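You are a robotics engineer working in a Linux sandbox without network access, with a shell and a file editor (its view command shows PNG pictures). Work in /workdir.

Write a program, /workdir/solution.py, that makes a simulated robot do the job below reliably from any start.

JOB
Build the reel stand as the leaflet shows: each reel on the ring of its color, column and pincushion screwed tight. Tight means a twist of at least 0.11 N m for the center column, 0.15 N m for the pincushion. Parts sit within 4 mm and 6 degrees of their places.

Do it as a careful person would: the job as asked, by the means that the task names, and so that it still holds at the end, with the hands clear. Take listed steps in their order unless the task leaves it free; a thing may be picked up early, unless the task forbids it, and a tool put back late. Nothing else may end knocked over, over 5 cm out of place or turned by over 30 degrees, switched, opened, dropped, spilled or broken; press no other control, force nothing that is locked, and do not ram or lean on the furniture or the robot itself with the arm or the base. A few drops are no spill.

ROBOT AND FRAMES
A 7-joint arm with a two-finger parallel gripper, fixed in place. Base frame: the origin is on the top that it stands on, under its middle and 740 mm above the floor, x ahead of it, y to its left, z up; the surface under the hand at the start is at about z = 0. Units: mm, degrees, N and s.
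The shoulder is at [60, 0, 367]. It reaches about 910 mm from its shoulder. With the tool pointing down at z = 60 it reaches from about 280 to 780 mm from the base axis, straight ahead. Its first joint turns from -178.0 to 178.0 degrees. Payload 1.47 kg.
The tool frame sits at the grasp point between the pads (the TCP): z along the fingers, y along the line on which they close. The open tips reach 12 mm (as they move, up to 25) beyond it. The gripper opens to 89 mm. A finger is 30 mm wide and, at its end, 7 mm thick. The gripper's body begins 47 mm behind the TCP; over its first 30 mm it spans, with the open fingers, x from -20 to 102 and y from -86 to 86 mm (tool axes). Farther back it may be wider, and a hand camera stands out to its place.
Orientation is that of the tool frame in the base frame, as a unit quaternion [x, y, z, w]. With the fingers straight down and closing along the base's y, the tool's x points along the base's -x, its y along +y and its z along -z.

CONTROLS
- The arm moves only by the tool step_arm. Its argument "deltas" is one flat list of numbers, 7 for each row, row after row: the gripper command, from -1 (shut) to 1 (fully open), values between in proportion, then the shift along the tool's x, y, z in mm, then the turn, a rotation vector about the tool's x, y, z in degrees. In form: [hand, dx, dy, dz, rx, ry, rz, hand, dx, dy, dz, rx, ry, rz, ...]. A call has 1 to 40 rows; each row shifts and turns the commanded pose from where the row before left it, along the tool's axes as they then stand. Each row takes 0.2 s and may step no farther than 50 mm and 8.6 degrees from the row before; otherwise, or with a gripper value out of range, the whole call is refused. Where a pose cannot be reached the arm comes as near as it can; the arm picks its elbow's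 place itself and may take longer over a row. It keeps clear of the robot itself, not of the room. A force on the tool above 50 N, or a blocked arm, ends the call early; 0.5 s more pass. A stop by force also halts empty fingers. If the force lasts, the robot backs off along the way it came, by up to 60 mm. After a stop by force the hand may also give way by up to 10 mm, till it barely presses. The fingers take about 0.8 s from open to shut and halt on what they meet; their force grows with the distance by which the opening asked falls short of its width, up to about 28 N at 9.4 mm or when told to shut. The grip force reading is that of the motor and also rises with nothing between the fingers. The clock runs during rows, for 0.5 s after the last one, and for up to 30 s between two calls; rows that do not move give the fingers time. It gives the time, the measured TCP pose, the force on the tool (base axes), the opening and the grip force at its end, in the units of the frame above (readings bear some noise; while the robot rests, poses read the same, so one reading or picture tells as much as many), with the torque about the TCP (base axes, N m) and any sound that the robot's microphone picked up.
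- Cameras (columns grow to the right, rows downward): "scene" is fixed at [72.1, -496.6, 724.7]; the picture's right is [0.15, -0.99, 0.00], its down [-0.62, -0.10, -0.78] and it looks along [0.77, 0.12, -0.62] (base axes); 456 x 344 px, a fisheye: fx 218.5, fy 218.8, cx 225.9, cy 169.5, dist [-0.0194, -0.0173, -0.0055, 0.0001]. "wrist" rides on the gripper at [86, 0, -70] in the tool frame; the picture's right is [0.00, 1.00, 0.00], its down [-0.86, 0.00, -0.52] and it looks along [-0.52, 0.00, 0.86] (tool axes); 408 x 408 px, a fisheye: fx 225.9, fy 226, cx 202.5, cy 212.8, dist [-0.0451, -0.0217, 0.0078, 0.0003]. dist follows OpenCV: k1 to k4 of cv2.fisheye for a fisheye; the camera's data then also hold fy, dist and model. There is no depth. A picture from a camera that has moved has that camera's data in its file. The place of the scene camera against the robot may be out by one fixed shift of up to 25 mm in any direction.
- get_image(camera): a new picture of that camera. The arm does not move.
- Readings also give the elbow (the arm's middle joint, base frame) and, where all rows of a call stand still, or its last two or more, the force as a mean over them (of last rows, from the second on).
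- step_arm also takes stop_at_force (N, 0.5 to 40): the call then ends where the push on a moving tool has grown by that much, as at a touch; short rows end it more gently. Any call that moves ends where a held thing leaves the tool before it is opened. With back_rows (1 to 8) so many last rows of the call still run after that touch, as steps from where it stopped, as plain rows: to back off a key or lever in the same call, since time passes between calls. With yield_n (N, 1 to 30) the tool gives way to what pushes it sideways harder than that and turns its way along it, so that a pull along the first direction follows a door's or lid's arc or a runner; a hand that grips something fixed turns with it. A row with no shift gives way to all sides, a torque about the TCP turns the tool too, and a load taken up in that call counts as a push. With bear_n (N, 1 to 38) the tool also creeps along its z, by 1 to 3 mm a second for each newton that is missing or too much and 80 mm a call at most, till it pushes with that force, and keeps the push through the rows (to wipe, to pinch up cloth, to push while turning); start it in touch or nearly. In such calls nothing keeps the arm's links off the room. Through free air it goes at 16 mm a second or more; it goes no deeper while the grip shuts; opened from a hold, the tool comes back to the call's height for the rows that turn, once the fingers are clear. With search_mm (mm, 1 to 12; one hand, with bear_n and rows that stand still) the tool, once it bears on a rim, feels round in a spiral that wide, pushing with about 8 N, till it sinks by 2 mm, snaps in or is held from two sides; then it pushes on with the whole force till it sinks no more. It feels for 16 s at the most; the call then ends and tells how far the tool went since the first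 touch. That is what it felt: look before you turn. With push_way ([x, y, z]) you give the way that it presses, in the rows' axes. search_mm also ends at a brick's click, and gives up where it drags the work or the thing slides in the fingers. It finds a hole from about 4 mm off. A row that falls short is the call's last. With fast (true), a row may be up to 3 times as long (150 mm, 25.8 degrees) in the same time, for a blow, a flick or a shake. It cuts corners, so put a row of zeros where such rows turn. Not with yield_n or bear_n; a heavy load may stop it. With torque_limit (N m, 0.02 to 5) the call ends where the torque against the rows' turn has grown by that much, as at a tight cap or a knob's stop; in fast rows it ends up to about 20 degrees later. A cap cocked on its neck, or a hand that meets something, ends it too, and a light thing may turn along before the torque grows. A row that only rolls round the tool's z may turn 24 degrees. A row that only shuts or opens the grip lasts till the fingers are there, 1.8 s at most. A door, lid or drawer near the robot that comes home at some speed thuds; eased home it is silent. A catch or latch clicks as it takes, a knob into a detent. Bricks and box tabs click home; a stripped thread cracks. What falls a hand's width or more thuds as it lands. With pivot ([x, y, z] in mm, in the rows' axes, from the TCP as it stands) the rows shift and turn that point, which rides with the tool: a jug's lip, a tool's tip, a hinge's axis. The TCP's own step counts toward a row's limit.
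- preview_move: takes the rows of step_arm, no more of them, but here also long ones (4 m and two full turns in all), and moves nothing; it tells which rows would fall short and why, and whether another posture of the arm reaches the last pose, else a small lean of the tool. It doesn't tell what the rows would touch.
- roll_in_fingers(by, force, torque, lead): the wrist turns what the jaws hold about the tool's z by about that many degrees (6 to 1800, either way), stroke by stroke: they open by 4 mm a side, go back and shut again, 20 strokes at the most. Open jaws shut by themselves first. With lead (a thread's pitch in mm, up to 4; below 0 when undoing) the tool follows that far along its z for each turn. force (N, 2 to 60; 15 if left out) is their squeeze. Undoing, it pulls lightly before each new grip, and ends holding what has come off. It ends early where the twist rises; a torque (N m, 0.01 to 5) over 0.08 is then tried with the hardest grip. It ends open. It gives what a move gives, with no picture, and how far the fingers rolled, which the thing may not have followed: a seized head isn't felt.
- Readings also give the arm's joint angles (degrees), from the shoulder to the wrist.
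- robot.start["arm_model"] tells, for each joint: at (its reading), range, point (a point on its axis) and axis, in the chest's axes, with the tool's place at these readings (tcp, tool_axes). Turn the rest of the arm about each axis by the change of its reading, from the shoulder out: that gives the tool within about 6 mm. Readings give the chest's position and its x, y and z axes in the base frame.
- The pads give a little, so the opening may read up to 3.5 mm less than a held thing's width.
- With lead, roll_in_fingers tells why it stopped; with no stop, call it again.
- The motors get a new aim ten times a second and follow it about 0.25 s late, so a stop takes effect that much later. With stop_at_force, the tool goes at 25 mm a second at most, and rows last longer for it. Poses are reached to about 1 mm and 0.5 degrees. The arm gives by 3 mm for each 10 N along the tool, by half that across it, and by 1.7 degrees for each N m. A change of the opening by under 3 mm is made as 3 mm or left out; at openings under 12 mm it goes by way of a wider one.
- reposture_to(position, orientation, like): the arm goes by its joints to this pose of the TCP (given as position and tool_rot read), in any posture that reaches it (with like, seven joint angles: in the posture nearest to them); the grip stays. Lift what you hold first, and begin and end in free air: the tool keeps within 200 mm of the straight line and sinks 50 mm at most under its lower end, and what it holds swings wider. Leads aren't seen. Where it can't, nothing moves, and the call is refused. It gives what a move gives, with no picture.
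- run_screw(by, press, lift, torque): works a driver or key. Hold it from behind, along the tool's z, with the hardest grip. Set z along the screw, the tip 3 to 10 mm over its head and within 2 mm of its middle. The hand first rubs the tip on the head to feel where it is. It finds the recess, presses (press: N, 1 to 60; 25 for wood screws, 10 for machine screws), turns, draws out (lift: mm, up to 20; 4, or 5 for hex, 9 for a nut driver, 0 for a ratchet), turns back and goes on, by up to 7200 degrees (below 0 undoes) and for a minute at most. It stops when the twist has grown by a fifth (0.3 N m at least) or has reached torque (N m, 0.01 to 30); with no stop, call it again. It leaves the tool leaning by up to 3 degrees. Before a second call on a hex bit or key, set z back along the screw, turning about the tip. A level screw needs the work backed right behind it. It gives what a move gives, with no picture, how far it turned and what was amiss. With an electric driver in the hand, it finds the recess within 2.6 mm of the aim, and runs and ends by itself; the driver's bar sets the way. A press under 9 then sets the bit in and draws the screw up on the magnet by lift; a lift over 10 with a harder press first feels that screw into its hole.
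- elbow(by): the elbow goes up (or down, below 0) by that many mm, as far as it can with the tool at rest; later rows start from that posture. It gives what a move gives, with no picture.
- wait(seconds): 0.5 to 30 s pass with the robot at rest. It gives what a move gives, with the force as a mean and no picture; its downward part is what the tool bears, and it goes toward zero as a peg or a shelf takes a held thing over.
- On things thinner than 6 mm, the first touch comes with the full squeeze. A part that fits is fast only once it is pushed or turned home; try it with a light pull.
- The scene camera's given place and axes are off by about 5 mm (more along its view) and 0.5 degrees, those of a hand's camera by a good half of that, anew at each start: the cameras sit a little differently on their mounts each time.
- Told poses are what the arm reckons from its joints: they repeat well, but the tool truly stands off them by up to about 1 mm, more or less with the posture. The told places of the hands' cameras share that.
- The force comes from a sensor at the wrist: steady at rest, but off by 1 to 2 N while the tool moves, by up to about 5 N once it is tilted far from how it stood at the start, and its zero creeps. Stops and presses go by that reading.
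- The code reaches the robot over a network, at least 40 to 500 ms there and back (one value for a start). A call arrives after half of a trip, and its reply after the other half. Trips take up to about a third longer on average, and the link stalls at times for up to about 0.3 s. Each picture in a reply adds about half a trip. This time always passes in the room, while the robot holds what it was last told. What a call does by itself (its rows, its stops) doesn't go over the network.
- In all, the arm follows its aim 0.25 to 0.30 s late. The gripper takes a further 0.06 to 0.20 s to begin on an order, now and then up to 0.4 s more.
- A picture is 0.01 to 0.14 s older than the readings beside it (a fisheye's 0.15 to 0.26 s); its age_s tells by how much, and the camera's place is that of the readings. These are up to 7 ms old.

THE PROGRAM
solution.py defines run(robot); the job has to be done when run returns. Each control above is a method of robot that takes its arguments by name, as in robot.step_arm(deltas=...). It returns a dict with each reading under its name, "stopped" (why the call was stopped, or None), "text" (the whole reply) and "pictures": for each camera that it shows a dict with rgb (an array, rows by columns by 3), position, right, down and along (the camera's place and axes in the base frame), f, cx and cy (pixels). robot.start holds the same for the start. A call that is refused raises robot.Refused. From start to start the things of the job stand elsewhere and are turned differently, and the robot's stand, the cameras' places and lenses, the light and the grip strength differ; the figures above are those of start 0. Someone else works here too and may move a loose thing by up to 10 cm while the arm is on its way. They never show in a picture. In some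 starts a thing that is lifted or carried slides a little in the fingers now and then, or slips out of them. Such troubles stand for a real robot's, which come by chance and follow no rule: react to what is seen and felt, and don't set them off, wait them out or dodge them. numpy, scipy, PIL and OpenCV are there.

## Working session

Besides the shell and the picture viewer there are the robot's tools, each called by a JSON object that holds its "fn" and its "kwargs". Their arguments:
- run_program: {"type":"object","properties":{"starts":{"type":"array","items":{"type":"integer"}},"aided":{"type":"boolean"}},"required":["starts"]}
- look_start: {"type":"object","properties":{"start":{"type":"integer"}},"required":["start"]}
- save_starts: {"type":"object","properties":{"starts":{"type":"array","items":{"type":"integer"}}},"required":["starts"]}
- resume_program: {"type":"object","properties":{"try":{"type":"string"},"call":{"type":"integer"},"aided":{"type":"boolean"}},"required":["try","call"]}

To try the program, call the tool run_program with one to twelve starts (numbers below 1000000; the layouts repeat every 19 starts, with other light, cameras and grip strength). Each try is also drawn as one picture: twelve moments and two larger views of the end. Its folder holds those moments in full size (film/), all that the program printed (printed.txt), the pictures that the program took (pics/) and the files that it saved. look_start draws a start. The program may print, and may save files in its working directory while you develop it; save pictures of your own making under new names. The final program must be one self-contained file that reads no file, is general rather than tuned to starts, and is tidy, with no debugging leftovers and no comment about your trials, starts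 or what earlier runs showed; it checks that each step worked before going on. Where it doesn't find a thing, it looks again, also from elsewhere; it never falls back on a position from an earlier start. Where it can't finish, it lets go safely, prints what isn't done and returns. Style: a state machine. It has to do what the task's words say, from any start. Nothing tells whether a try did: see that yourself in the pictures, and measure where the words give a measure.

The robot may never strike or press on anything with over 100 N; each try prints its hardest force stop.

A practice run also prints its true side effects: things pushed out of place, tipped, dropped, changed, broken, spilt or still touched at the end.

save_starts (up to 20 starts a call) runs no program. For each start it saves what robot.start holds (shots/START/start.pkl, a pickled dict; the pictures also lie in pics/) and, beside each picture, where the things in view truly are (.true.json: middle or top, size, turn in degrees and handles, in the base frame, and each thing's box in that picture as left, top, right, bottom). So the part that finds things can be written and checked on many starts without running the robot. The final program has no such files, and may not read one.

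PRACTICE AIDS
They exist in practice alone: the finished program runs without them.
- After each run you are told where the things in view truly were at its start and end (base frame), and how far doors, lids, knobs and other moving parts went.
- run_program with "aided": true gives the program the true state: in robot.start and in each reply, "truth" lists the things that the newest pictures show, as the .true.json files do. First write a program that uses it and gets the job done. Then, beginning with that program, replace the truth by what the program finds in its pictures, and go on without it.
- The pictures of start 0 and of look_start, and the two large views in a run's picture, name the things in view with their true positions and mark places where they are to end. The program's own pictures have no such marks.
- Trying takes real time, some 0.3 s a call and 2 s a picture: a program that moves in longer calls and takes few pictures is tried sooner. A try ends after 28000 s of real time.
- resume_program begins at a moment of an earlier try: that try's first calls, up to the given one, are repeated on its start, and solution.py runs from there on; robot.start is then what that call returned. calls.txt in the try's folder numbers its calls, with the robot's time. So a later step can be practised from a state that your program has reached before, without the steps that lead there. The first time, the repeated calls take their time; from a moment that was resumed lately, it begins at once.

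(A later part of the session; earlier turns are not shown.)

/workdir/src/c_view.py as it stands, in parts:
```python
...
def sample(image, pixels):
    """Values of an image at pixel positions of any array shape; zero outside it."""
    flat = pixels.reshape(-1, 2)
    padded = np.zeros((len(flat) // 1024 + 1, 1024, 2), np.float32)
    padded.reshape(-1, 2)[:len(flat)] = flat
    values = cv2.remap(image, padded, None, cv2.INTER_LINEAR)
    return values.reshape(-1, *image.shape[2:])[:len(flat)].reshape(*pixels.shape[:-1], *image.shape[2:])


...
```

```bash
cd /workdir; sed -i 's/\[:len(flat)\].reshape(\*pixels.shape\[:-1\], \*image.shape\[2:\])/[:len(flat)].reshape(pixels.shape[:-1] + image.shape[2:])/' src/c_view.py; export OMP_NUM_THREADS=1 OPENBLAS_NUM_THREADS=1; time (python3 tmp/t1.py 40 50 39 41 42 43 45 > tmp/o1.txt & python3 tmp/t1.py 47 49 51 52 53 55 57 > tmp/o2.txt; wait); cat tmp/o1.txt tmp/o2.txt
```

```text
40 foot1 1.07/0 | leaf 0.85 279 510 -4.0 | leaf 0.94 8 0 -1.0 t1
    pincu 0.78/5/0 0.43/196/18 t1; top p 0.41/42/0 0.39/41/0 t6; green 0.81/2/1 0.46/162/40 t2; red r 0.81/1/0 0.49/320/30 t2; blue  0.80/2/3 0.49/402/54 t1; rod 0.57/2/0 0.45/1/0 0.43/1/0 0.35/409/85 t14; centr 0.71/1/173 0.24/73/168 t6; thimb 0.64/2/20 0.63/690/93 t2;
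50 foot1 1.09/1 0.35/157 | leaf 0.82 -754 538 176.0 | leaf 1.00 9 0 -1.0 t1
    pincu 0.89/1/0 t1; top p 0.51/42/0 0.46/42/0 t8; green 0.76/0/0 t1; red r 0.91/1/0 0.49/218/53 t3; blue  0.88/0/0 0.45/257/39 t1; rod 0.60/0/0 0.56/1/0 0.54/0/0 0.41/227/86 t12; centr 0.84/0/0 t1; thimb 0.70/3/0 0.59/269/93 t2;
39 foot1 1.10/1 0.51/467 | leaf 0.84 52 -314 20.5 | leaf 0.99 9 -1 -0.5 t1
    pincu 0.89/2/0 t1; top p 0.54/43/0 0.51/43/0 t7; green 0.81/0/1 0.48/314/42 t2; red r 0.86/0/0 0.49/306/51 t3; blue  0.89/1/2 0.52/388/62 t2; rod 0.62/0/0 0.61/0/0 0.54/0/0 0.43/442/89 t13; centr 0.82/1/0 t1; thimb 0.68/1/0 0.57/703/104 t2;
41 foot1 1.08/1 | leaf 0.86 9 1 -1.0 | leaf 1.06 9 -2 0.5 t1
    pincu 0.88/2/0 t1; top p 0.52/42/0 0.49/536/35 t6; green 0.89/1/1 0.52/188/48 t1; red r 0.90/1/0 0.51/215/36 t3; blue  0.79/1/1 0.50/361/43 t3; rod 0.57/1/0 0.54/0/0 0.49/0/0 0.39/31/82 t14; centr 0.77/1/0 t1; thimb 0.59/374/0 0.57/239/23 t2;
42 foot1 1.11/1 | leaf 0.95 83 -359 25.5 | leaf 1.00 9 1 0.0 t1
    pincu 0.89/2/0 t1; top p 0.85/0/0 0.47/42/0 t7; green 0.90/1/1 0.48/139/43 t2; red r 0.85/1/0 0.48/252/50 t3; blue  0.79/1/3 t1; rod 0.52/0/0 0.49/0/0 0.46/1/0 0.40/372/82 t14; centr 0.78/1/176 t1; thimb 0.72/3/0 t1;
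43 foot1 1.10/1 | leaf 0.90 -500 -299 -135.0 | leaf 0.94 -503 -296 -135.0 t1
    pincu 0.91/1/0 t1; top p 0.83/1/0 0.46/43/0 t6; green 0.78/2/2 t1; red r 0.88/0/2 0.50/191/33 t2; blue  0.80/0/1 0.52/399/50 t1; rod 0.48/1/0 0.48/1/0 0.48/1/0 0.35/471/88 t15; centr 0.66/2/175 0.24/527/151 t6; thimb 0.73/2/0 t1;
45 foot1 0.92/563 | leaf 0.84 113 -107 28.5 | leaf 0.98 58 249 -7.5 t1
    pincu 0.91/1/0 t1; top p 0.54/43/0 0.50/42/0 t7; green 0.88/0/1 0.47/121/80 t2; red r 0.92/0/1 0.47/208/49 t2; blue  0.85/1/1 0.51/377/39 t1; rod 0.63/0/0 0.60/1/0 0.56/1/0 0.40/506/74 t13; centr 0.77/333/82 t1; thimb 0.69/2/0 0.60/705/102 t2;
47 foot1 0.23/659 0.21/442 | leaf 0.83 6 -4 0.5 | leaf 0.99 10 -4 0.5 t1
    pincu 0.91/1/0 t1; top p 0.48/43/0 0.47/42/0 t7; green 0.80/1/2 t1; red r 0.90/1/0 0.50/219/44 t2; blue  0.83/0/1 0.52/354/35 t2; rod 0.67/1/0 0.63/0/0 0.59/1/0 0.33/22/0 t13; centr 0.79/0/0 t1; thimb 0.70/3/0 0.57/301/0 t2;
49 foot1 1.09/1 0.40/313 | leaf 0.85 231 540 2.0 | leaf 0.94 8 14 -1.0 t1
    pincu 0.89/3/0 0.43/215/124 t1; top p 0.47/43/0 0.46/41/0 t7; green 0.79/1/3 t1; red r 0.89/1/2 0.51/182/49 t1; blue  0.82/1/0 0.53/281/22 t2; rod 0.56/0/0 0.55/0/0 0.55/0/0 0.45/448/86 t13; centr 0.79/1/1 t1; thimb 0.65/698/28 0.59/690/0 t2;
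51 foot1 1.04/2 0.50/90 | leaf 0.90 78 -338 28.5 | leaf 0.92 324 867 -6.0 t1
    pincu 0.91/1/0 t1; top p 0.42/463/0 0.42/42/0 t6; green 0.83/1/1 t1; red r 0.86/1/0 0.47/251/51 t2; blue  0.78/0/2 0.56/384/46 t2; rod 0.82/1/0 0.65/0/0 0.60/1/0 0.36/365/66 t13; centr 0.82/0/0 t1; thimb 0.70/1/0 0.60/537/20 t2;
52 foot1 1.06/1 | leaf 0.96 113 -345 37.0 | leaf 1.09 111 -344 35.5 t1
    pincu 0.74/4/5 t1; top p 0.64/878/24 0.44/42/0 t5; green 0.93/0/1 0.54/162/41 t2; red r 0.86/1/0 0.56/205/36 t2; blue  0.84/1/3 t1; rod 0.51/1/0 0.46/0/0 0.45/0/0 0.44/456/83 t13; centr 0.72/1/178 0.37/23/175 t6; thimb 0.68/3/0 0.61/323/0 t2;
53 foot1 1.08/1 | leaf 0.83 366 712 -22.0 | leaf 1.01 7 -3 -1.0 t1
    pincu 0.84/2/0 0.47/209/24 t1; top p 0.48/43/0 0.43/41/0 t6; green 0.78/1/2 t1; red r 0.82/1/0 0.48/346/53 t2; blue  0.83/1/2 0.56/256/22 t2; rod 0.48/465/89 0.46/0/0 0.44/1/0 0.41/1/0 t12; centr 0.68/2/151 0.28/347/72 t5; thimb 0.67/3/0 0.58/277/0 t2;
55 foot1 1.11/1 0.32/326 | leaf 0.78 273 542 -3.0 | leaf 0.99 10 0 0.0 t1
    pincu 0.88/3/0 t1; top p 0.84/1/0 0.52/43/0 t6; green 0.77/2/2 0.40/337/54 t1; red r 0.89/1/0 t2; blue  0.83/1/0 0.44/322/35 t1; rod 0.64/1/0 0.54/1/0 0.53/1/0 0.41/417/79 t14; centr 0.74/1/1 t1; thimb 0.66/3/0 0.57/692/95 t2;
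57 foot1 1.10/1 | leaf 0.86 179 -325 59.0 | leaf 0.96 10 -3 -1.0 t1
    pincu 0.90/2/0 0.50/214/42 t1; top p 0.54/43/0 0.44/526/27 t8; green 0.92/0/1 t1; red r 0.89/1/1 0.43/260/38 t2; blue  0.84/0/1 t1; rod 0.60/1/0 0.57/1/0 0.51/1/0 0.42/317/81 t13; centr 0.81/1/178 t1; thimb 0.67/1/0 0.59/522/18 t2;
real	3m51.584s
user	7m26.804s
sys	0m2.394s
```

```bash
cd /workdir && ls -la . src dev tmp | head -120 && cat src/a_head.py src/b_arm.py
```

```text
.:
total 56
drwxr-xr-x  9 agent agent  4096 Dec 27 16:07 .
drwxr-xr-x 22 root  root   4096 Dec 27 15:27 ..
drwxr-xr-x  2 agent agent  4096 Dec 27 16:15 dev
-rw-r--r--  1 agent agent  1152 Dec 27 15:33 mont.py
drwxr-xr-x  2 agent agent  4096 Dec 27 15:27 pics
drwxr-xr-x 25 agent agent  4096 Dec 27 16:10 runs
drwxr-xr-x 32 agent agent  4096 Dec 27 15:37 shots
-rw-r--r--  1 agent agent 15131 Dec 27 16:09 solution.py
drwxr-xr-x  2 agent agent  4096 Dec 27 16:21 src
drwxr-xr-x  3 agent agent  4096 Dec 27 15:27 start0
drwxr-xr-x  2 agent agent  4096 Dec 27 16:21 tmp

dev:
total 36
drwxr-xr-x 2 agent agent 4096 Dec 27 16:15 .
drwxr-xr-x 9 agent agent 4096 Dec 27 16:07 ..
-rw-r--r-- 1 agent agent 1694 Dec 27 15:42 cam0.py
-rw-r--r-- 1 agent agent 3370 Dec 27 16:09 collect.py
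-rw-r--r-- 1 agent agent 3732 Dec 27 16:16 data.py
-rw-r--r-- 1 agent agent 2729 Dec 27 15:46 hand0.py
-rw-r--r-- 1 agent agent 2106 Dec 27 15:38 kin0.py
-rw-r--r-- 1 agent agent 1899 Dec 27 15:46 lib0.py
-rw-r--r-- 1 agent agent  823 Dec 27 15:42 mont.py

src:
total 56
drwxr-xr-x 2 agent agent 4096 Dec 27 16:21 .
drwxr-xr-x 9 agent agent 4096 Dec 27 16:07 ..
-rw-r--r-- 1 agent agent 3918 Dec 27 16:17 a_head.py
-rw-r--r-- 1 agent agent 6267 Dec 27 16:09 b_arm.py
-rw-r--r-- 1 agent agent 5944 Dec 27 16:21 c_view.py
-rw-r--r-- 1 agent agent 8876 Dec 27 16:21 d_shape.py
-rw-r--r-- 1 agent agent 2516 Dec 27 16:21 e_parts.py
-rw-r--r-- 1 agent agent 6247 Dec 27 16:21 f_find.py
-rw-r--r-- 1 agent agent  457 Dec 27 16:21 g_room.py

tmp:
total 11748
drwxr-xr-x 2 agent agent    4096 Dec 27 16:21 .
drwxr-xr-x 9 agent agent    4096 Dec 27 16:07 ..
-rw-r--r-- 1 agent agent 1159087 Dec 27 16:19 a.png
-rw-r--r-- 1 agent agent   24994 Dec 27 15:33 all.txt
-rw-r--r-- 1 agent agent 1116873 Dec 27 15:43 b.png
-rw-r--r-- 1 agent agent    1160 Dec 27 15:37 c.py
-rw-r--r-- 1 agent agent    1738 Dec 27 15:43 cal.py
-rw-r--r-- 1 agent agent     248 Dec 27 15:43 cal35.npy
-rw-r--r-- 1 agent agent    1882 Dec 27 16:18 col.py
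-rw-r--r-- 1 agent agent     176 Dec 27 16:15 mount39.npy
-rw-r--r-- 1 agent agent     176 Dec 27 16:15 mount40.npy
-rw-r--r-- 1 agent agent     176 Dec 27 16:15 mount41.npy
-rw-r--r-- 1 agent agent     176 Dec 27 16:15 mount42.npy
-rw-r--r-- 1 agent agent     176 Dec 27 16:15 mount43.npy
-rw-r--r-- 1 agent agent     176 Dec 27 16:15 mount45.npy
-rw-r--r-- 1 agent agent     176 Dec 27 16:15 mount47.npy
-rw-r--r-- 1 agent agent     176 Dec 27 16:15 mount49.npy
-rw-r--r-- 1 agent agent     176 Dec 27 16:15 mount50.npy
-rw-r--r-- 1 agent agent     176 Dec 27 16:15 mount51.npy
-rw-r--r-- 1 agent agent     176 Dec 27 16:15 mount52.npy
-rw-r--r-- 1 agent agent     176 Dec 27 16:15 mount53.npy
-rw-r--r-- 1 agent agent     176 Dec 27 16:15 mount55.npy
-rw-r--r-- 1 agent agent     176 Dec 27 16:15 mount57.npy
-rw-r--r-- 1 agent agent    2187 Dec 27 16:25 o1.txt
-rw-r--r-- 1 agent agent    2184 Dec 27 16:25 o2.txt
-rw-r--r-- 1 agent agent    1069 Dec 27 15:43 prof.py
-rw-r--r-- 1 agent agent 2359474 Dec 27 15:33 scene0.png
-rw-r--r-- 1 agent agent 2072480 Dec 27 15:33 scene1.png
-rw-r--r-- 1 agent agent  471222 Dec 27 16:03 t.pkl
-rw-r--r-- 1 agent agent    1331 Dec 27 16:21 t1.py
-rw-r--r-- 1 agent agent    1622 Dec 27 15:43 tri.py
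-rw-r--r-- 1 agent agent    1929 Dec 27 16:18 truth39.pkl
-rw-r--r-- 1 agent agent    1929 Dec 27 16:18 truth40.pkl
-rw-r--r-- 1 agent agent    1927 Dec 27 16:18 truth41.pkl
-rw-r--r-- 1 agent agent    1929 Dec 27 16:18 truth42.pkl
-rw-r--r-- 1 agent agent    1929 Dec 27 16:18 truth43.pkl
-rw-r--r-- 1 agent agent    1742 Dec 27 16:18 truth45.pkl
-rw-r--r-- 1 agent agent    1929 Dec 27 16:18 truth47.pkl
-rw-r--r-- 1 agent agent    1925 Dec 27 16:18 truth49.pkl
-rw-r--r-- 1 agent agent    1929 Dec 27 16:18 truth50.pkl
-rw-r--r-- 1 agent agent    1929 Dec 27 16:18 truth51.pkl
-rw-r--r-- 1 agent agent    1929 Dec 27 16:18 truth52.pkl
-rw-r--r-- 1 agent agent    1927 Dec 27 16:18 truth53.pkl
-rw-r--r-- 1 agent agent    1929 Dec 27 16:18 truth55.pkl
-rw-r--r-- 1 agent agent    1929 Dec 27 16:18 truth57.pkl
-rw-r--r-- 1 agent agent 2434247 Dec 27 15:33 wrist0.png
-rw-r--r-- 1 agent agent 2214479 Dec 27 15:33 wrist1.png
"""Builds the reel stand with a 7-joint arm and its wrist camera.

The program is a state machine (class Job). Each round it looks at the stand, takes the first
step of the leaflet that is not done, finds and fetches that part, fits it, and checks the result.
Parts are found by fitting their outlines to pictures from several sides.
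Units are mm, degrees, N and N m; the table top is z = 0.
"""
import cv2
import numpy as np
from scipy.optimize import least_squares
from scipy.spatial.transform import Rotation

UP = np.array([0.0, 0.0, 1.0])
CAMERA = np.array([86.0, 0.0, -70.0])       # wrist camera in the tool frame
CAMERA_FRAME = np.array([[0, 1, 0], [-0.857, 0, -0.515], [-0.515, 0, 0.857]]).T
SIGHT = np.array([-0.47, 0.0, 0.883])       # its clearest line of sight, tool frame
SHOULDER = np.array([60.0, 0.0, 367.0])
OPEN = 88.8                                 # widest opening of the fingers
CRUISE = 135.0                              # hand and load travel above this height
HIGH = 290.0                                # above all that stands on the table


class Trouble(Exception):
    """A step did not work out and may be tried again."""


# ---------------------------------------------------------------- geometry

def length(v):
    return np.linalg.norm(v, axis=-1)


def unit(v):
    v = np.asarray(v, float)
    return v / (length(v)[..., None] + 1e-12)


def heading(degrees):
    a = np.radians(degrees)
    return np.stack([np.cos(a), np.sin(a), 0 * a], -1)


def bearing(v):
    return np.degrees(np.arctan2(v[..., 1], v[..., 0]))


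def angle(a, b):
    return np.degrees(np.arccos(np.clip((unit(a) * unit(b)).sum(-1), -1, 1)))


def turn(vector):
    """Rotation matrix of a rotation vector in degrees."""
    return Rotation.from_rotvec(vector, degrees=True).as_matrix()


def turn_between(a, b):
    """Rotation vector, in the axes of a, that takes frame a to frame b."""
    return Rotation.from_matrix(np.swapaxes(a, -1, -2) @ b).as_rotvec(degrees=True)


def tipped(axis):
    """The least rotation that takes the vertical to this axis."""
    return turn(unit(np.cross(UP, axis) + [1e-9, 0, 0]) * angle(UP, axis)[..., None])


def tool_frame(yaw, lean):
    """Fingers down with the camera toward yaw, then leaned so that the camera rises."""
    return turn(np.multiply.outer(yaw, UP)) @ np.diag([1.0, -1, -1]) @ turn(np.multiply.outer(lean, [0, 1.0, 0]))


def combos(*axes):
    """All combinations of the given values, one per row."""
    return np.stack(np.meshgrid(*axes, indexing="ij"), -1).reshape(-1, len(axes)).astype(float)


def tip_reach(opening):
    """How far the finger tips reach beyond the TCP."""
    return np.sqrt(55.0 ** 2 - (35.5 - (OPEN - opening) / 2) ** 2) - 30.0


def hand_blocks(opening):
    """The hand as boxes in the tool frame: low and high corner of each, the fingers first."""
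    half, tip = opening / 2, tip_reach(opening)
    blocks = []
    for side in (-1, 1):
        for x, inner, outer, back, front in ((15, half, half + 7, tip - 14, tip),
                                             (15, half, half + 12, tip - 39, tip - 14),
                                             (14, half + 1, half + 27, tip - 60, tip - 39),
                                             (19, 20, max(half + 42, 62), -90, tip - 60)):
            blocks.append(((-x, min(side * inner, side * outer), back), (x, max(side * inner, side * outer), front)))
    return np.array(blocks + [((-20, -50, -77), (20, 50, -47)), ((-38, -54, -190), (38, 54, -72)),
                              ((66, -20, -100), (104, 20, -58)), ((38, -9, -180), (96, 9, -100)),
                              ((-76, -24, -140), (-38, 24, -85))], float)


def block_points(block, spacing):
    """Points on the faces of a box."""
    points = combos(*(np.linspace(a, b, int((b - a) / spacing) + 2) for a, b in block.T))
    return points[((points == block[0]) | (points == block[1])).any(1)]


# ---------------------------------------------------------------- the arm

class Chain:
    """Kinematics of the arm, for many poses at once."""

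    def __init__(self, model):
        points = np.array([*model["point"], model["tcp"]], float)
        axes, tool = unit(model["axis"]), np.array(model["tool_axes"], float).T
        for j, reading in enumerate(model["at"]):
            back = turn(-reading * axes[j])
            points[j + 1:] = (points[j + 1:] - points[j]) @ back.T + points[j]
            axes[j + 1:], tool = axes[j + 1:] @ back.T, back @ tool
        self.points, self.axes = points + SHOULDER * UP, axes
        self.tool = Rotation.from_matrix(tool).as_matrix()
        self.low, self.high = np.array(model["range"], float).T + [[9], [-9]]

    def forward(self, joints):
        """Joint points (the TCP last), joint axes and tool frame."""
        frame, points, axes = np.eye(3)[None], [np.tile(self.points[0], (len(joints), 1))], []
        for j, axis in enumerate(self.axes):
            frame = frame @ turn(joints[:, j, None] * axis)
            axes.append(frame @ axis)
            points.append(points[-1] + frame @ (self.points[j + 1] - self.points[j]))
        return np.stack(points, 1), np.stack(axes, 1), frame @ self.tool

    def inverse(self, places, frames, joints=None):
        """Joint angles with the elbow up, and whether they reach the poses."""
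        if joints is None:
            joints = np.tile([0.0, 15, 0, 125, 0, 40, 0], (len(places), 1))
            joints[:, 0] = bearing(places - 250 * frames[:, :, 2] - SHOULDER)
            joints[:, 6] = (joints[:, 0] - bearing(frames[:, :, 1]) + 90) % 360 - 180
        for remaining in range(30, 0, -1):
            points, axes, reached = self.forward(joints)
            miss = np.hstack([(places - points[:, 7]) / 5, turn_between(np.eye(3), frames @ reached.swapaxes(1, 2))])
            slope = np.concatenate([np.radians(np.cross(axes, points[:, 7:] - points[:, :7])) / 5, axes], 2)
            drift = -joints * [0, 0, 0.3, 0, 0.1, 0, 0] * (remaining > 6)
            rest = miss - (drift[:, None] @ slope)[:, 0]
            step = drift + (slope @ np.linalg.solve(slope.swapaxes(1, 2) @ slope + 2e-3 * np.eye(6), rest[..., None]))[..., 0]
            joints = np.clip(joints + step / np.maximum(1, abs(step).max(1, keepdims=True) / 23), self.low, self.high)
        return joints, length(miss) < 0.2


class Arm:
    """Moves the tool, and keeps track of the commanded pose that the rows build on."""

    def __init__(self, robot):
        self.robot, self.chain, self.hand = robot, Chain(robot.start["arm_model"]), 1.0
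        self.read(robot.start)

    def read(self, reply, aim=None):
        self.place, self.frame = np.array(reply["position"], float), Rotation.from_quat(reply["tool_rot"]).as_matrix()
        self.joints, self.width = np.array(reply["joint angles"], float), reply["width"]
        self.force, self.twist = np.array(reply["contact_force"], float), self.frame[:, 2] @ reply["wrist_torque"]
        self.stopped, self.aim = reply["stopped"], (self.place, self.frame)
        if aim is not None and not self.stopped and self.near(*aim):
            self.aim = (aim[0] + 0.3 * (self.place - aim[0]), aim[1] @ turn(0.3 * turn_between(aim[1], self.frame)))

    def near(self, place, frame):
        return length(place - self.place) < 2.5 and length(turn_between(frame, self.frame)) < 1.5

    def follow(self, poses, step=35.0, swing=8.0, **options):
        """Runs straight from pose to pose; true if nothing stopped the tool."""
        rows, (place, frame) = [], self.aim
        for goal, goal_frame in poses:
            spin = turn_between(frame, goal_frame)
            count = int(max(length(goal - place) / step, length(spin) / swing)) + 1
            shift = (goal - place) / count
            for _ in range(count):
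                row = [self.hand, *(shift @ frame), *(spin / count)]
                place, frame = place + shift, frame @ turn(spin / count)
                rows.append((row, (place, frame)))
        for first in range(0, len(rows), 40):
            batch = rows[first:first + 40]
            self.read(self.robot.step_arm(deltas=[float(x) for row, _ in batch for x in row], **options), batch[-1][1])
            if self.stopped or length(self.place - batch[-1][1][0]) > 25:
                return False
        return True

    def move(self, place, frame=None, step=35.0):
        """A straight move through free air."""
        frame = self.aim[1] if frame is None else frame
        for _ in range(3):
            self.follow([(place, frame)], step)
            if self.stopped:
                raise Trouble(f"the arm was stopped ({self.stopped})")
            if self.near(place, frame):
                return
        raise Trouble("the arm does not reach its goal")

    def feel(self, place, force=3.0, step=2.0, frame=None):
        """A slow straight move that ends at a touch; true if it touched."""
        return not self.follow([(place, self.aim[1] if frame is None else frame)], step, stop_at_force=force)

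    def travel(self, place, frame, joints):
        """Goes to a pose along the joints' way, never lower than where it starts and ends."""
        start = self.chain.inverse(self.place[None], self.frame[None], self.joints[None])[0][0]
        share = np.linspace(0, 1, int(abs(joints - start).max() / 7) + 2)[1:-1]
        poses = []
        if len(share):
            points, _, frames = self.chain.forward(start + share[:, None] * (joints - start))
            points[:, 7, 2] = np.maximum(points[:, 7, 2], self.place[2] + share * (place[2] - self.place[2]))
            poses = list(zip(points[:, 7], frames))
        if not self.follow(poses + [(place, frame)]) and self.stopped:
            raise Trouble(f"the arm was stopped ({self.stopped})")
        self.move(place, frame)

    def raise_elbow(self):
        try:
            self.read(self.robot.elbow(by=300))
        except self.robot.Refused:
            pass

    def rest(self, rows=2):
        self.read(self.robot.step_arm(deltas=[self.hand, 0, 0, 0, 0, 0, 0] * rows), self.aim)

    def grip(self, opening):
        self.hand = float(np.clip(2 * opening / OPEN - 1, -1, 1))
        self.rest(1)
        self.rest()
```

```bash
cd /workdir && cat src/c_view.py src/d_shape.py
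```

```text
# ---------------------------------------------------------------- pictures

RED, GREEN, BLUE, BRASS, BROWN, PALE, DARK, WHITE, TABLE = range(1, 10)


def sample(image, pixels):
    """Values of an image at pixel positions of any array shape; zero outside it."""
    flat = pixels.reshape(-1, 2)
    padded = np.zeros((len(flat) // 1024 + 1, 1024, 2), np.float32)
    padded.reshape(-1, 2)[:len(flat)] = flat
    values = cv2.remap(image, padded, None, cv2.INTER_LINEAR)
    return values.reshape(-1, *image.shape[2:])[:len(flat)].reshape(pixels.shape[:-1] + image.shape[2:])


def blur(image, sigma):
    return cv2.GaussianBlur(image, (0, 0), sigma)


def ramp(value, zero, one):
    return np.clip((value - zero) / (one - zero), 0, 1)


class View:
    """One picture of the wrist camera: its geometry, its colour tones and its edges."""

    def __init__(self, picture, opening, mount):
        self.told = np.array(picture["position"], float)
        self.told_frame = Rotation.from_matrix(np.array([picture[k] for k in ("right", "down", "along")]).T).as_matrix()
        self.focal, self.middle = np.array([picture["f"], picture["fy"]]), np.array([picture["cx"], picture["cy"]])
        self.bend = [*picture["dist"][::-1], 1.0]
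        self.rgb = picture["rgb"].astype(np.float32)
        self.remount(mount)
        self.usable = self.unblocked(opening, mount)
        smooth = blur(self.rgb, 0.8)
        grey = smooth.mean(2, keepdims=True)
        smooth, level = grey + 2 * (smooth - grey), blur(grey, 3)[..., None] + 12
        self.slope_x, self.slope_y = (np.gradient(smooth, axis=k) / level for k in (1, 0))
        xx, yy, xy = ((a * b).mean(2) for a, b in ((self.slope_x,) * 2, (self.slope_y,) * 2, (self.slope_x, self.slope_y)))
        self.grain = np.dstack([xx - yy, 2 * xy]) * (self.usable / (xx + yy + 0.035 ** 2))[..., None]
        self.soft_grain, self.tones = blur(self.grain, 1.0), self.find_tones()

    def find_tones(self):
        """How well each pixel matches each tone, with the table top as the white balance."""
        logs = np.log(blur(self.rgb, 0.6) + 4)
        u, v, grey = logs[..., 0] - logs[..., 1] - 0.135, logs[..., 2] - logs[..., 1] + 0.24, np.exp(logs.mean(2))
        table = (np.hypot(u, v) < 0.1) & (self.usable > 0)
        if table.sum() > 3000:
            u, v = u - np.median(u[table]), v - np.median(v[table])
        red, brass = ramp(u + v / 2, 0.26, 0.42), ramp(-u - v, 0.05, 0.25) * ramp(u, -0.1, 0)
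        glare = ramp(self.rgb[..., 0], 238, 250) * ramp(v, 0.19, 0.15)
        tones = {RED: red, GREEN: ramp(u, -0.1, -0.28) * ramp(v, 0.12, 0) * (1 - glare), BLUE: ramp(v - u / 2, 0.34, 0.46),
                 BRASS: brass, BROWN: ramp(u, 0.01, 0.08) * (1 - red) * (1 - brass), DARK: ramp(grey / blur(grey, 4), 0.8, 0.5),
                 PALE: np.maximum(ramp(np.hypot(u - 0.07, (v + 0.1) / 1.6), 0.17, 0.09), glare),
                 TABLE: np.maximum(ramp(np.hypot(u, v / 1.4), 0.12, 0.08), glare),
                 WHITE: ramp(np.hypot(u + 0.1, v - 0.2), 0.15, 0.08) * ramp(grey, 50, 85) * (1 - glare)}
        return {tone: (match * self.usable).astype(np.float32) for tone, match in tones.items()}

    def remount(self, mount):
        """Corrects the told pose by the camera's shift and turn on its mount."""
        self.eye, self.frame = self.told + self.told_frame @ mount[:3], self.told_frame @ turn(mount[3:])

    def unblocked(self, opening, mount):
        """Where the picture shows neither the hand nor the rim of the lens."""
        rows, columns = np.indices(self.rgb.shape[:2])
        mask = (np.hypot(columns - self.middle[0], rows - self.middle[1]) < 1.02 * self.focal[0]).astype(np.float32)
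        for block in hand_blocks(opening)[:10]:
            rays = ((block_points(block, 10) - CAMERA) @ CAMERA_FRAME - mount[:3]) @ turn(mount[3:])
            cv2.fillConvexPoly(mask, cv2.convexHull(self.lens(rays).round().astype(np.int32)), 0.0)
        return cv2.erode(mask, np.ones((5, 5)), borderValue=0)

    def pixels(self, points):
        return self.lens((points - self.eye) @ self.frame)

    def lens(self, rays):
        off = np.hypot(rays[..., 0], rays[..., 1]) + 1e-9
        theta = np.minimum(np.arctan2(off, rays[..., 2]), 1.4)
        return rays[..., :2] * (theta * np.polyval(self.bend, theta ** 2) / off)[..., None] * self.focal + self.middle

    def shows(self, points):
        return sample(self.usable, self.pixels(points)) > 0.9

    def trace(self, points, tangents):
        """Pixels of points on a curve, and the curve's normals in the picture."""
        pixels = self.pixels(points)
        return pixels, unit(self.pixels(points + 0.1 * tangents) - pixels)[..., ::-1] * [1, -1]

    def pixel_rates(self, points):
        """How the pixels of these points move for a step along x, y and z."""
        return self.pixels(points[..., None, :] + 0.5 * np.eye(3)) - self.pixels(points[..., None, :] - 0.5 * np.eye(3))

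    def nearest_edges(self, pixels, normals, reach):
        """Offsets along the normals to the edges near these pixels, and a weight for each."""
        steps = np.arange(-reach - 2, reach + 2.1, 0.5)
        spots = pixels[:, None] + steps[:, None] * normals[:, None]
        sx, sy, nx, ny = sample(self.slope_x, spots), sample(self.slope_y, spots), *normals.T[:, :, None, None]
        across, along = length(sx * nx + sy * ny), length(sx * ny - sy * nx)
        strength = np.maximum(across - 0.7 * along, 0) * sample(self.usable, spots)
        crest = (across >= np.roll(across, 1, 1)) & (across >= np.roll(across, -1, 1)) & (abs(steps) <= reach)
        best = (crest * np.sqrt(strength) * np.exp(-(steps / reach) ** 2)).argmax(1)[:, None]
        peak = np.take_along_axis(strength * crest, best, 1)
        hump = np.maximum(strength - 0.6 * peak, 0) * (abs(steps - steps[best]) < 1.6) + 1e-9
        return (hump * steps).sum(1) / hump.sum(1), peak[:, 0] ** 2 / (peak[:, 0] ** 2 + 0.07 ** 2)


# ---------------------------------------------------------------- shapes

class Shape:
    """A turned part. Its profile runs from the middle of the bottom to the middle of the top, as rows of
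    radius, height and the tone of the face that begins there. Discs are flat marks: x, y, height, radius, tone.
    The cue is the spot that shows best: tone, place and size. Rests are the ways it may lie: tilt, number of
    directions and heights of what it may lie on. Fold tells how often its marks repeat in one turn."""

    def __init__(self, name, profile, cue, rests, discs=(), fold=0):
        self.name, self.cue, self.rests, self.fold = name, cue, rests, fold
        corners, tones = np.array([row[:2] for row in profile], float), [row[2] for row in profile]
        self.corners, (self.radius, self.height) = corners, corners.max(0)
        runs = np.diff(corners, axis=0)
        normals = unit(runs[:, ::-1] * [1, -1])
        rims, sides, spots = [], [], []
        for k, (radius, height) in enumerate(corners[:-1]):
            if radius > 0:
                ways = self.around(radius)
                sharp = angle(normals[k - 1], normals[k]) > 50 or tones[k - 1] != tones[k]
                rims += [(radius * w + height * UP, np.cross(UP, w), *(n[0] * w + n[1] * UP for n in normals[k - 1:k + 1]),
                          sharp * UP) for w in ways]
            count = int(abs(runs[k, 1]) / 3.5)
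            sides += [(*(corners[k] + runs[k] * (i + 0.5) / count), *normals[k]) for i in range(count)]
            count = int(length(runs[k]) / 9) + 1
            for r, h in corners[k] + np.outer((np.arange(count) + 0.5) / count, runs[k]) if tones[k] else ():
                spots += [(r * w + h * UP, normals[k, 0] * w + normals[k, 1] * UP, tones[k]) for w in self.around(r / 2.5)]
        for x, y, height, radius, tone in discs:
            centre = np.array([x, y, height])
            rims += [(centre + radius * w, np.cross(UP, w), UP, UP, UP) for w in self.around(radius)]
            spots += [(centre + share * radius * w, UP, tone) for w in self.around(radius / 2.5) for share in (0.5, 0.87) if tone]
        self.rims, self.sides = np.array(rims), np.array(sides).reshape(-1, 4)
        self.spots, self.spot_tones = np.array([s[:2] for s in spots]), np.array([s[2] for s in spots])
        section = np.vstack([corners, corners[::-1] * [-1, 1]]).astype(np.float32)
        self.gaps = np.array([[-cv2.pointPolygonTest(section, (r, h), True) for r in np.arange(0, self.radius + 20, 0.5)]
                              for h in np.arange(-20, self.height + 20, 0.5)], np.float32)

    @staticmethod
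    def around(radius):
        return heading(np.linspace(0, 360, int(np.clip(1.8 * radius, 10, 60)), endpoint=False))

    def gap(self, points):
        """Distance of points (own frame) from the surface, below zero inside."""
        at = np.stack([np.hypot(points[..., 0], points[..., 1]), points[..., 2] + 20], -1)
        near = np.clip(at, 0, (np.array(self.gaps.shape[::-1]) - 1.01) / 2)
        return sample(self.gaps, 2 * near) + length(at - near)

    def outline(self, eye):
        """Points and tangents of the edges that face an eye (all in the own frame)."""
        points, tangents, before, after, sharp = self.rims.swapaxes(0, 1)
        first, second = (((eye - points) * n).sum(1) > 0 for n in (before, after))
        keep = (first != second) | (first & (sharp[:, 2] > 0))
        points, tangents = [points[keep]], [tangents[keep]]
        r, h, outward, upward = self.sides.T
        cosine = (r - upward * (eye[2] - h) / outward) / (np.hypot(*eye[:2]) + 1e-9)
        r, h, outward, upward, cosine = np.c_[self.sides, cosine][abs(cosine) < 1].T[..., None]
        for side in (-1, 1):
            ways = heading(bearing(eye) + side * np.degrees(np.arccos(cosine[:, 0])))
            points.append(r * ways + h * UP)
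            tangents.append(outward * UP - upward * ways)
        return np.vstack(points), np.vstack(tangents)


class Body:
    """A shape at a pose: place is the middle of its bottom, the frame's z its axis."""

    def __init__(self, shape, place, frame=np.eye(3)):
        self.shape, self.place, self.frame, self.axis = shape, np.array(place, float), frame, frame[:, 2]
        self.middle, self.top = self.at(shape.height / 2), self.at(shape.height)
        self.tilt = angle(self.axis, UP)
        self.lowest = self.place[2] + (shape.corners @ [-np.hypot(*self.axis[:2]), self.axis[2]]).min()

    def at(self, height):
        return self.place + height * self.axis

    def moved(self, shift, spin=np.zeros(3)):
        frame = turn(spin) @ self.frame
        return Body(self.shape, self.middle + shift - self.shape.height / 2 * frame[:, 2], frame)

    def gap(self, points):
        return self.shape.gap((points - self.place) @ self.frame)

    def hides(self, points, eye):
        """Which points this body covers as seen from an eye."""
        rays, reach = unit(eye - points), np.hypot(self.shape.radius, self.shape.height / 2)
        closest = ((self.middle - points) * rays).sum(1)
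        hidden = (length(points + closest[:, None] * rays - self.middle) < reach) & (closest > -reach)
        steps = np.maximum(closest[hidden, None] - reach, 1.0) + np.arange(0, 2 * reach, 3.0)
        hidden[hidden] = (self.gap(points[hidden, None] + steps[..., None] * rays[hidden, None]) < -0.3).any(1)
        return hidden

    def in_sight(self, view, points, others):
        keep = view.shows(points)
        for body in (self, *others):
            keep[keep] = ~body.hides(points[keep], view.eye)
        return keep

    def outline(self, view, others=()):
        """Points and tangents of the edges that a view should show."""
        points, tangents = (p @ self.frame.T for p in self.shape.outline((view.eye - self.place) @ self.frame))
        keep = self.in_sight(view, points + self.place, others)
        return points[keep] + self.place, tangents[keep]

    def surface(self, view, others=()):
        """Points and tones of the faces that a view should show."""
        points, normals = self.shape.spots.swapaxes(0, 1) @ self.frame.T
        points = points + self.place
        keep = (unit(view.eye - points) * normals).sum(1) > 0.25
        keep[keep] = self.in_sight(view, points[keep], others)
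        return points[keep], self.shape.spot_tones[keep]


def fit(body, views, slack, others=(), reaches=(5, 3, 2, 2), axes=np.eye(3)):
    """Shifts and turns a body till its outline lies on the edges in the views. Slack tells how far it may
    well go: three shifts and three turns, along the given axes."""
    start, total, scale = body, np.zeros(6), np.kron(np.eye(2), axes) * slack
    for reach in reaches:
        rates, offsets, weights = [], [], []
        for view in views:
            points, tangents = body.outline(view, others)
            pixels, normals = view.trace(points, tangents)
            offset, weight = view.nearest_edges(pixels, normals, reach)
            rate = (view.pixel_rates(points) * normals[:, None]).sum(2)
            rates.append(np.hstack([rate, np.radians(np.cross(points - body.middle, rate))]) @ scale)
            offsets.append(offset)
            weights.append(weight)
        rates, offsets, weights, step = np.vstack(rates), np.hstack(offsets), np.hstack(weights), np.zeros(6)
        for width in (reach, reach / 2, reach / 3, reach / 4):
            trust = rates.T * weights / (1 + ((offsets - rates @ step) / width) ** 2)
            step = np.linalg.solve(trust @ rates + np.eye(6), trust @ offsets - total)
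        total += step
        body = start.moved(*(scale @ total).reshape(2, 3))
    return body


def calibrate(foot, views, mount):
    """Finds how the camera sits on its mount, and the foot's pose, from views of the foot from several sides."""
    for reach in (9, 6, 3, 2):
        edges = []
        for view in views:
            points, tangents = foot.outline(view)
            flat = (points[:, 2] > foot.top[2] - 0.5) & (length(points - foot.top) < 70)
            pixels, normals = view.trace(points[flat], tangents[flat])
            offset, weight = view.nearest_edges(pixels, normals, reach)
            edges.append((points[flat] - foot.place, pixels + offset[:, None] * normals, normals * weight[:, None]))

        def misses(x):
            found = [x[:6] / [4, 4, 4, 1, 1, 1]]
            for view, (points, pixels, normals) in zip(views, edges):
                view.remount(x[:6])
                found.append(((view.pixels(foot.place + [*x[6:8], 0] + points @ turn(x[8] * UP).T) - pixels) * normals).sum(1))
            return np.hstack(found)

        x = least_squares(misses, np.r_[mount, 0, 0, 0], loss="soft_l1", f_scale=reach / 6, diff_step=None).x
        mount, foot, error = x[:6], foot.moved([*x[6:8], 0], x[8] * UP), np.median(abs(misses(x)))
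    return mount, foot, error
```

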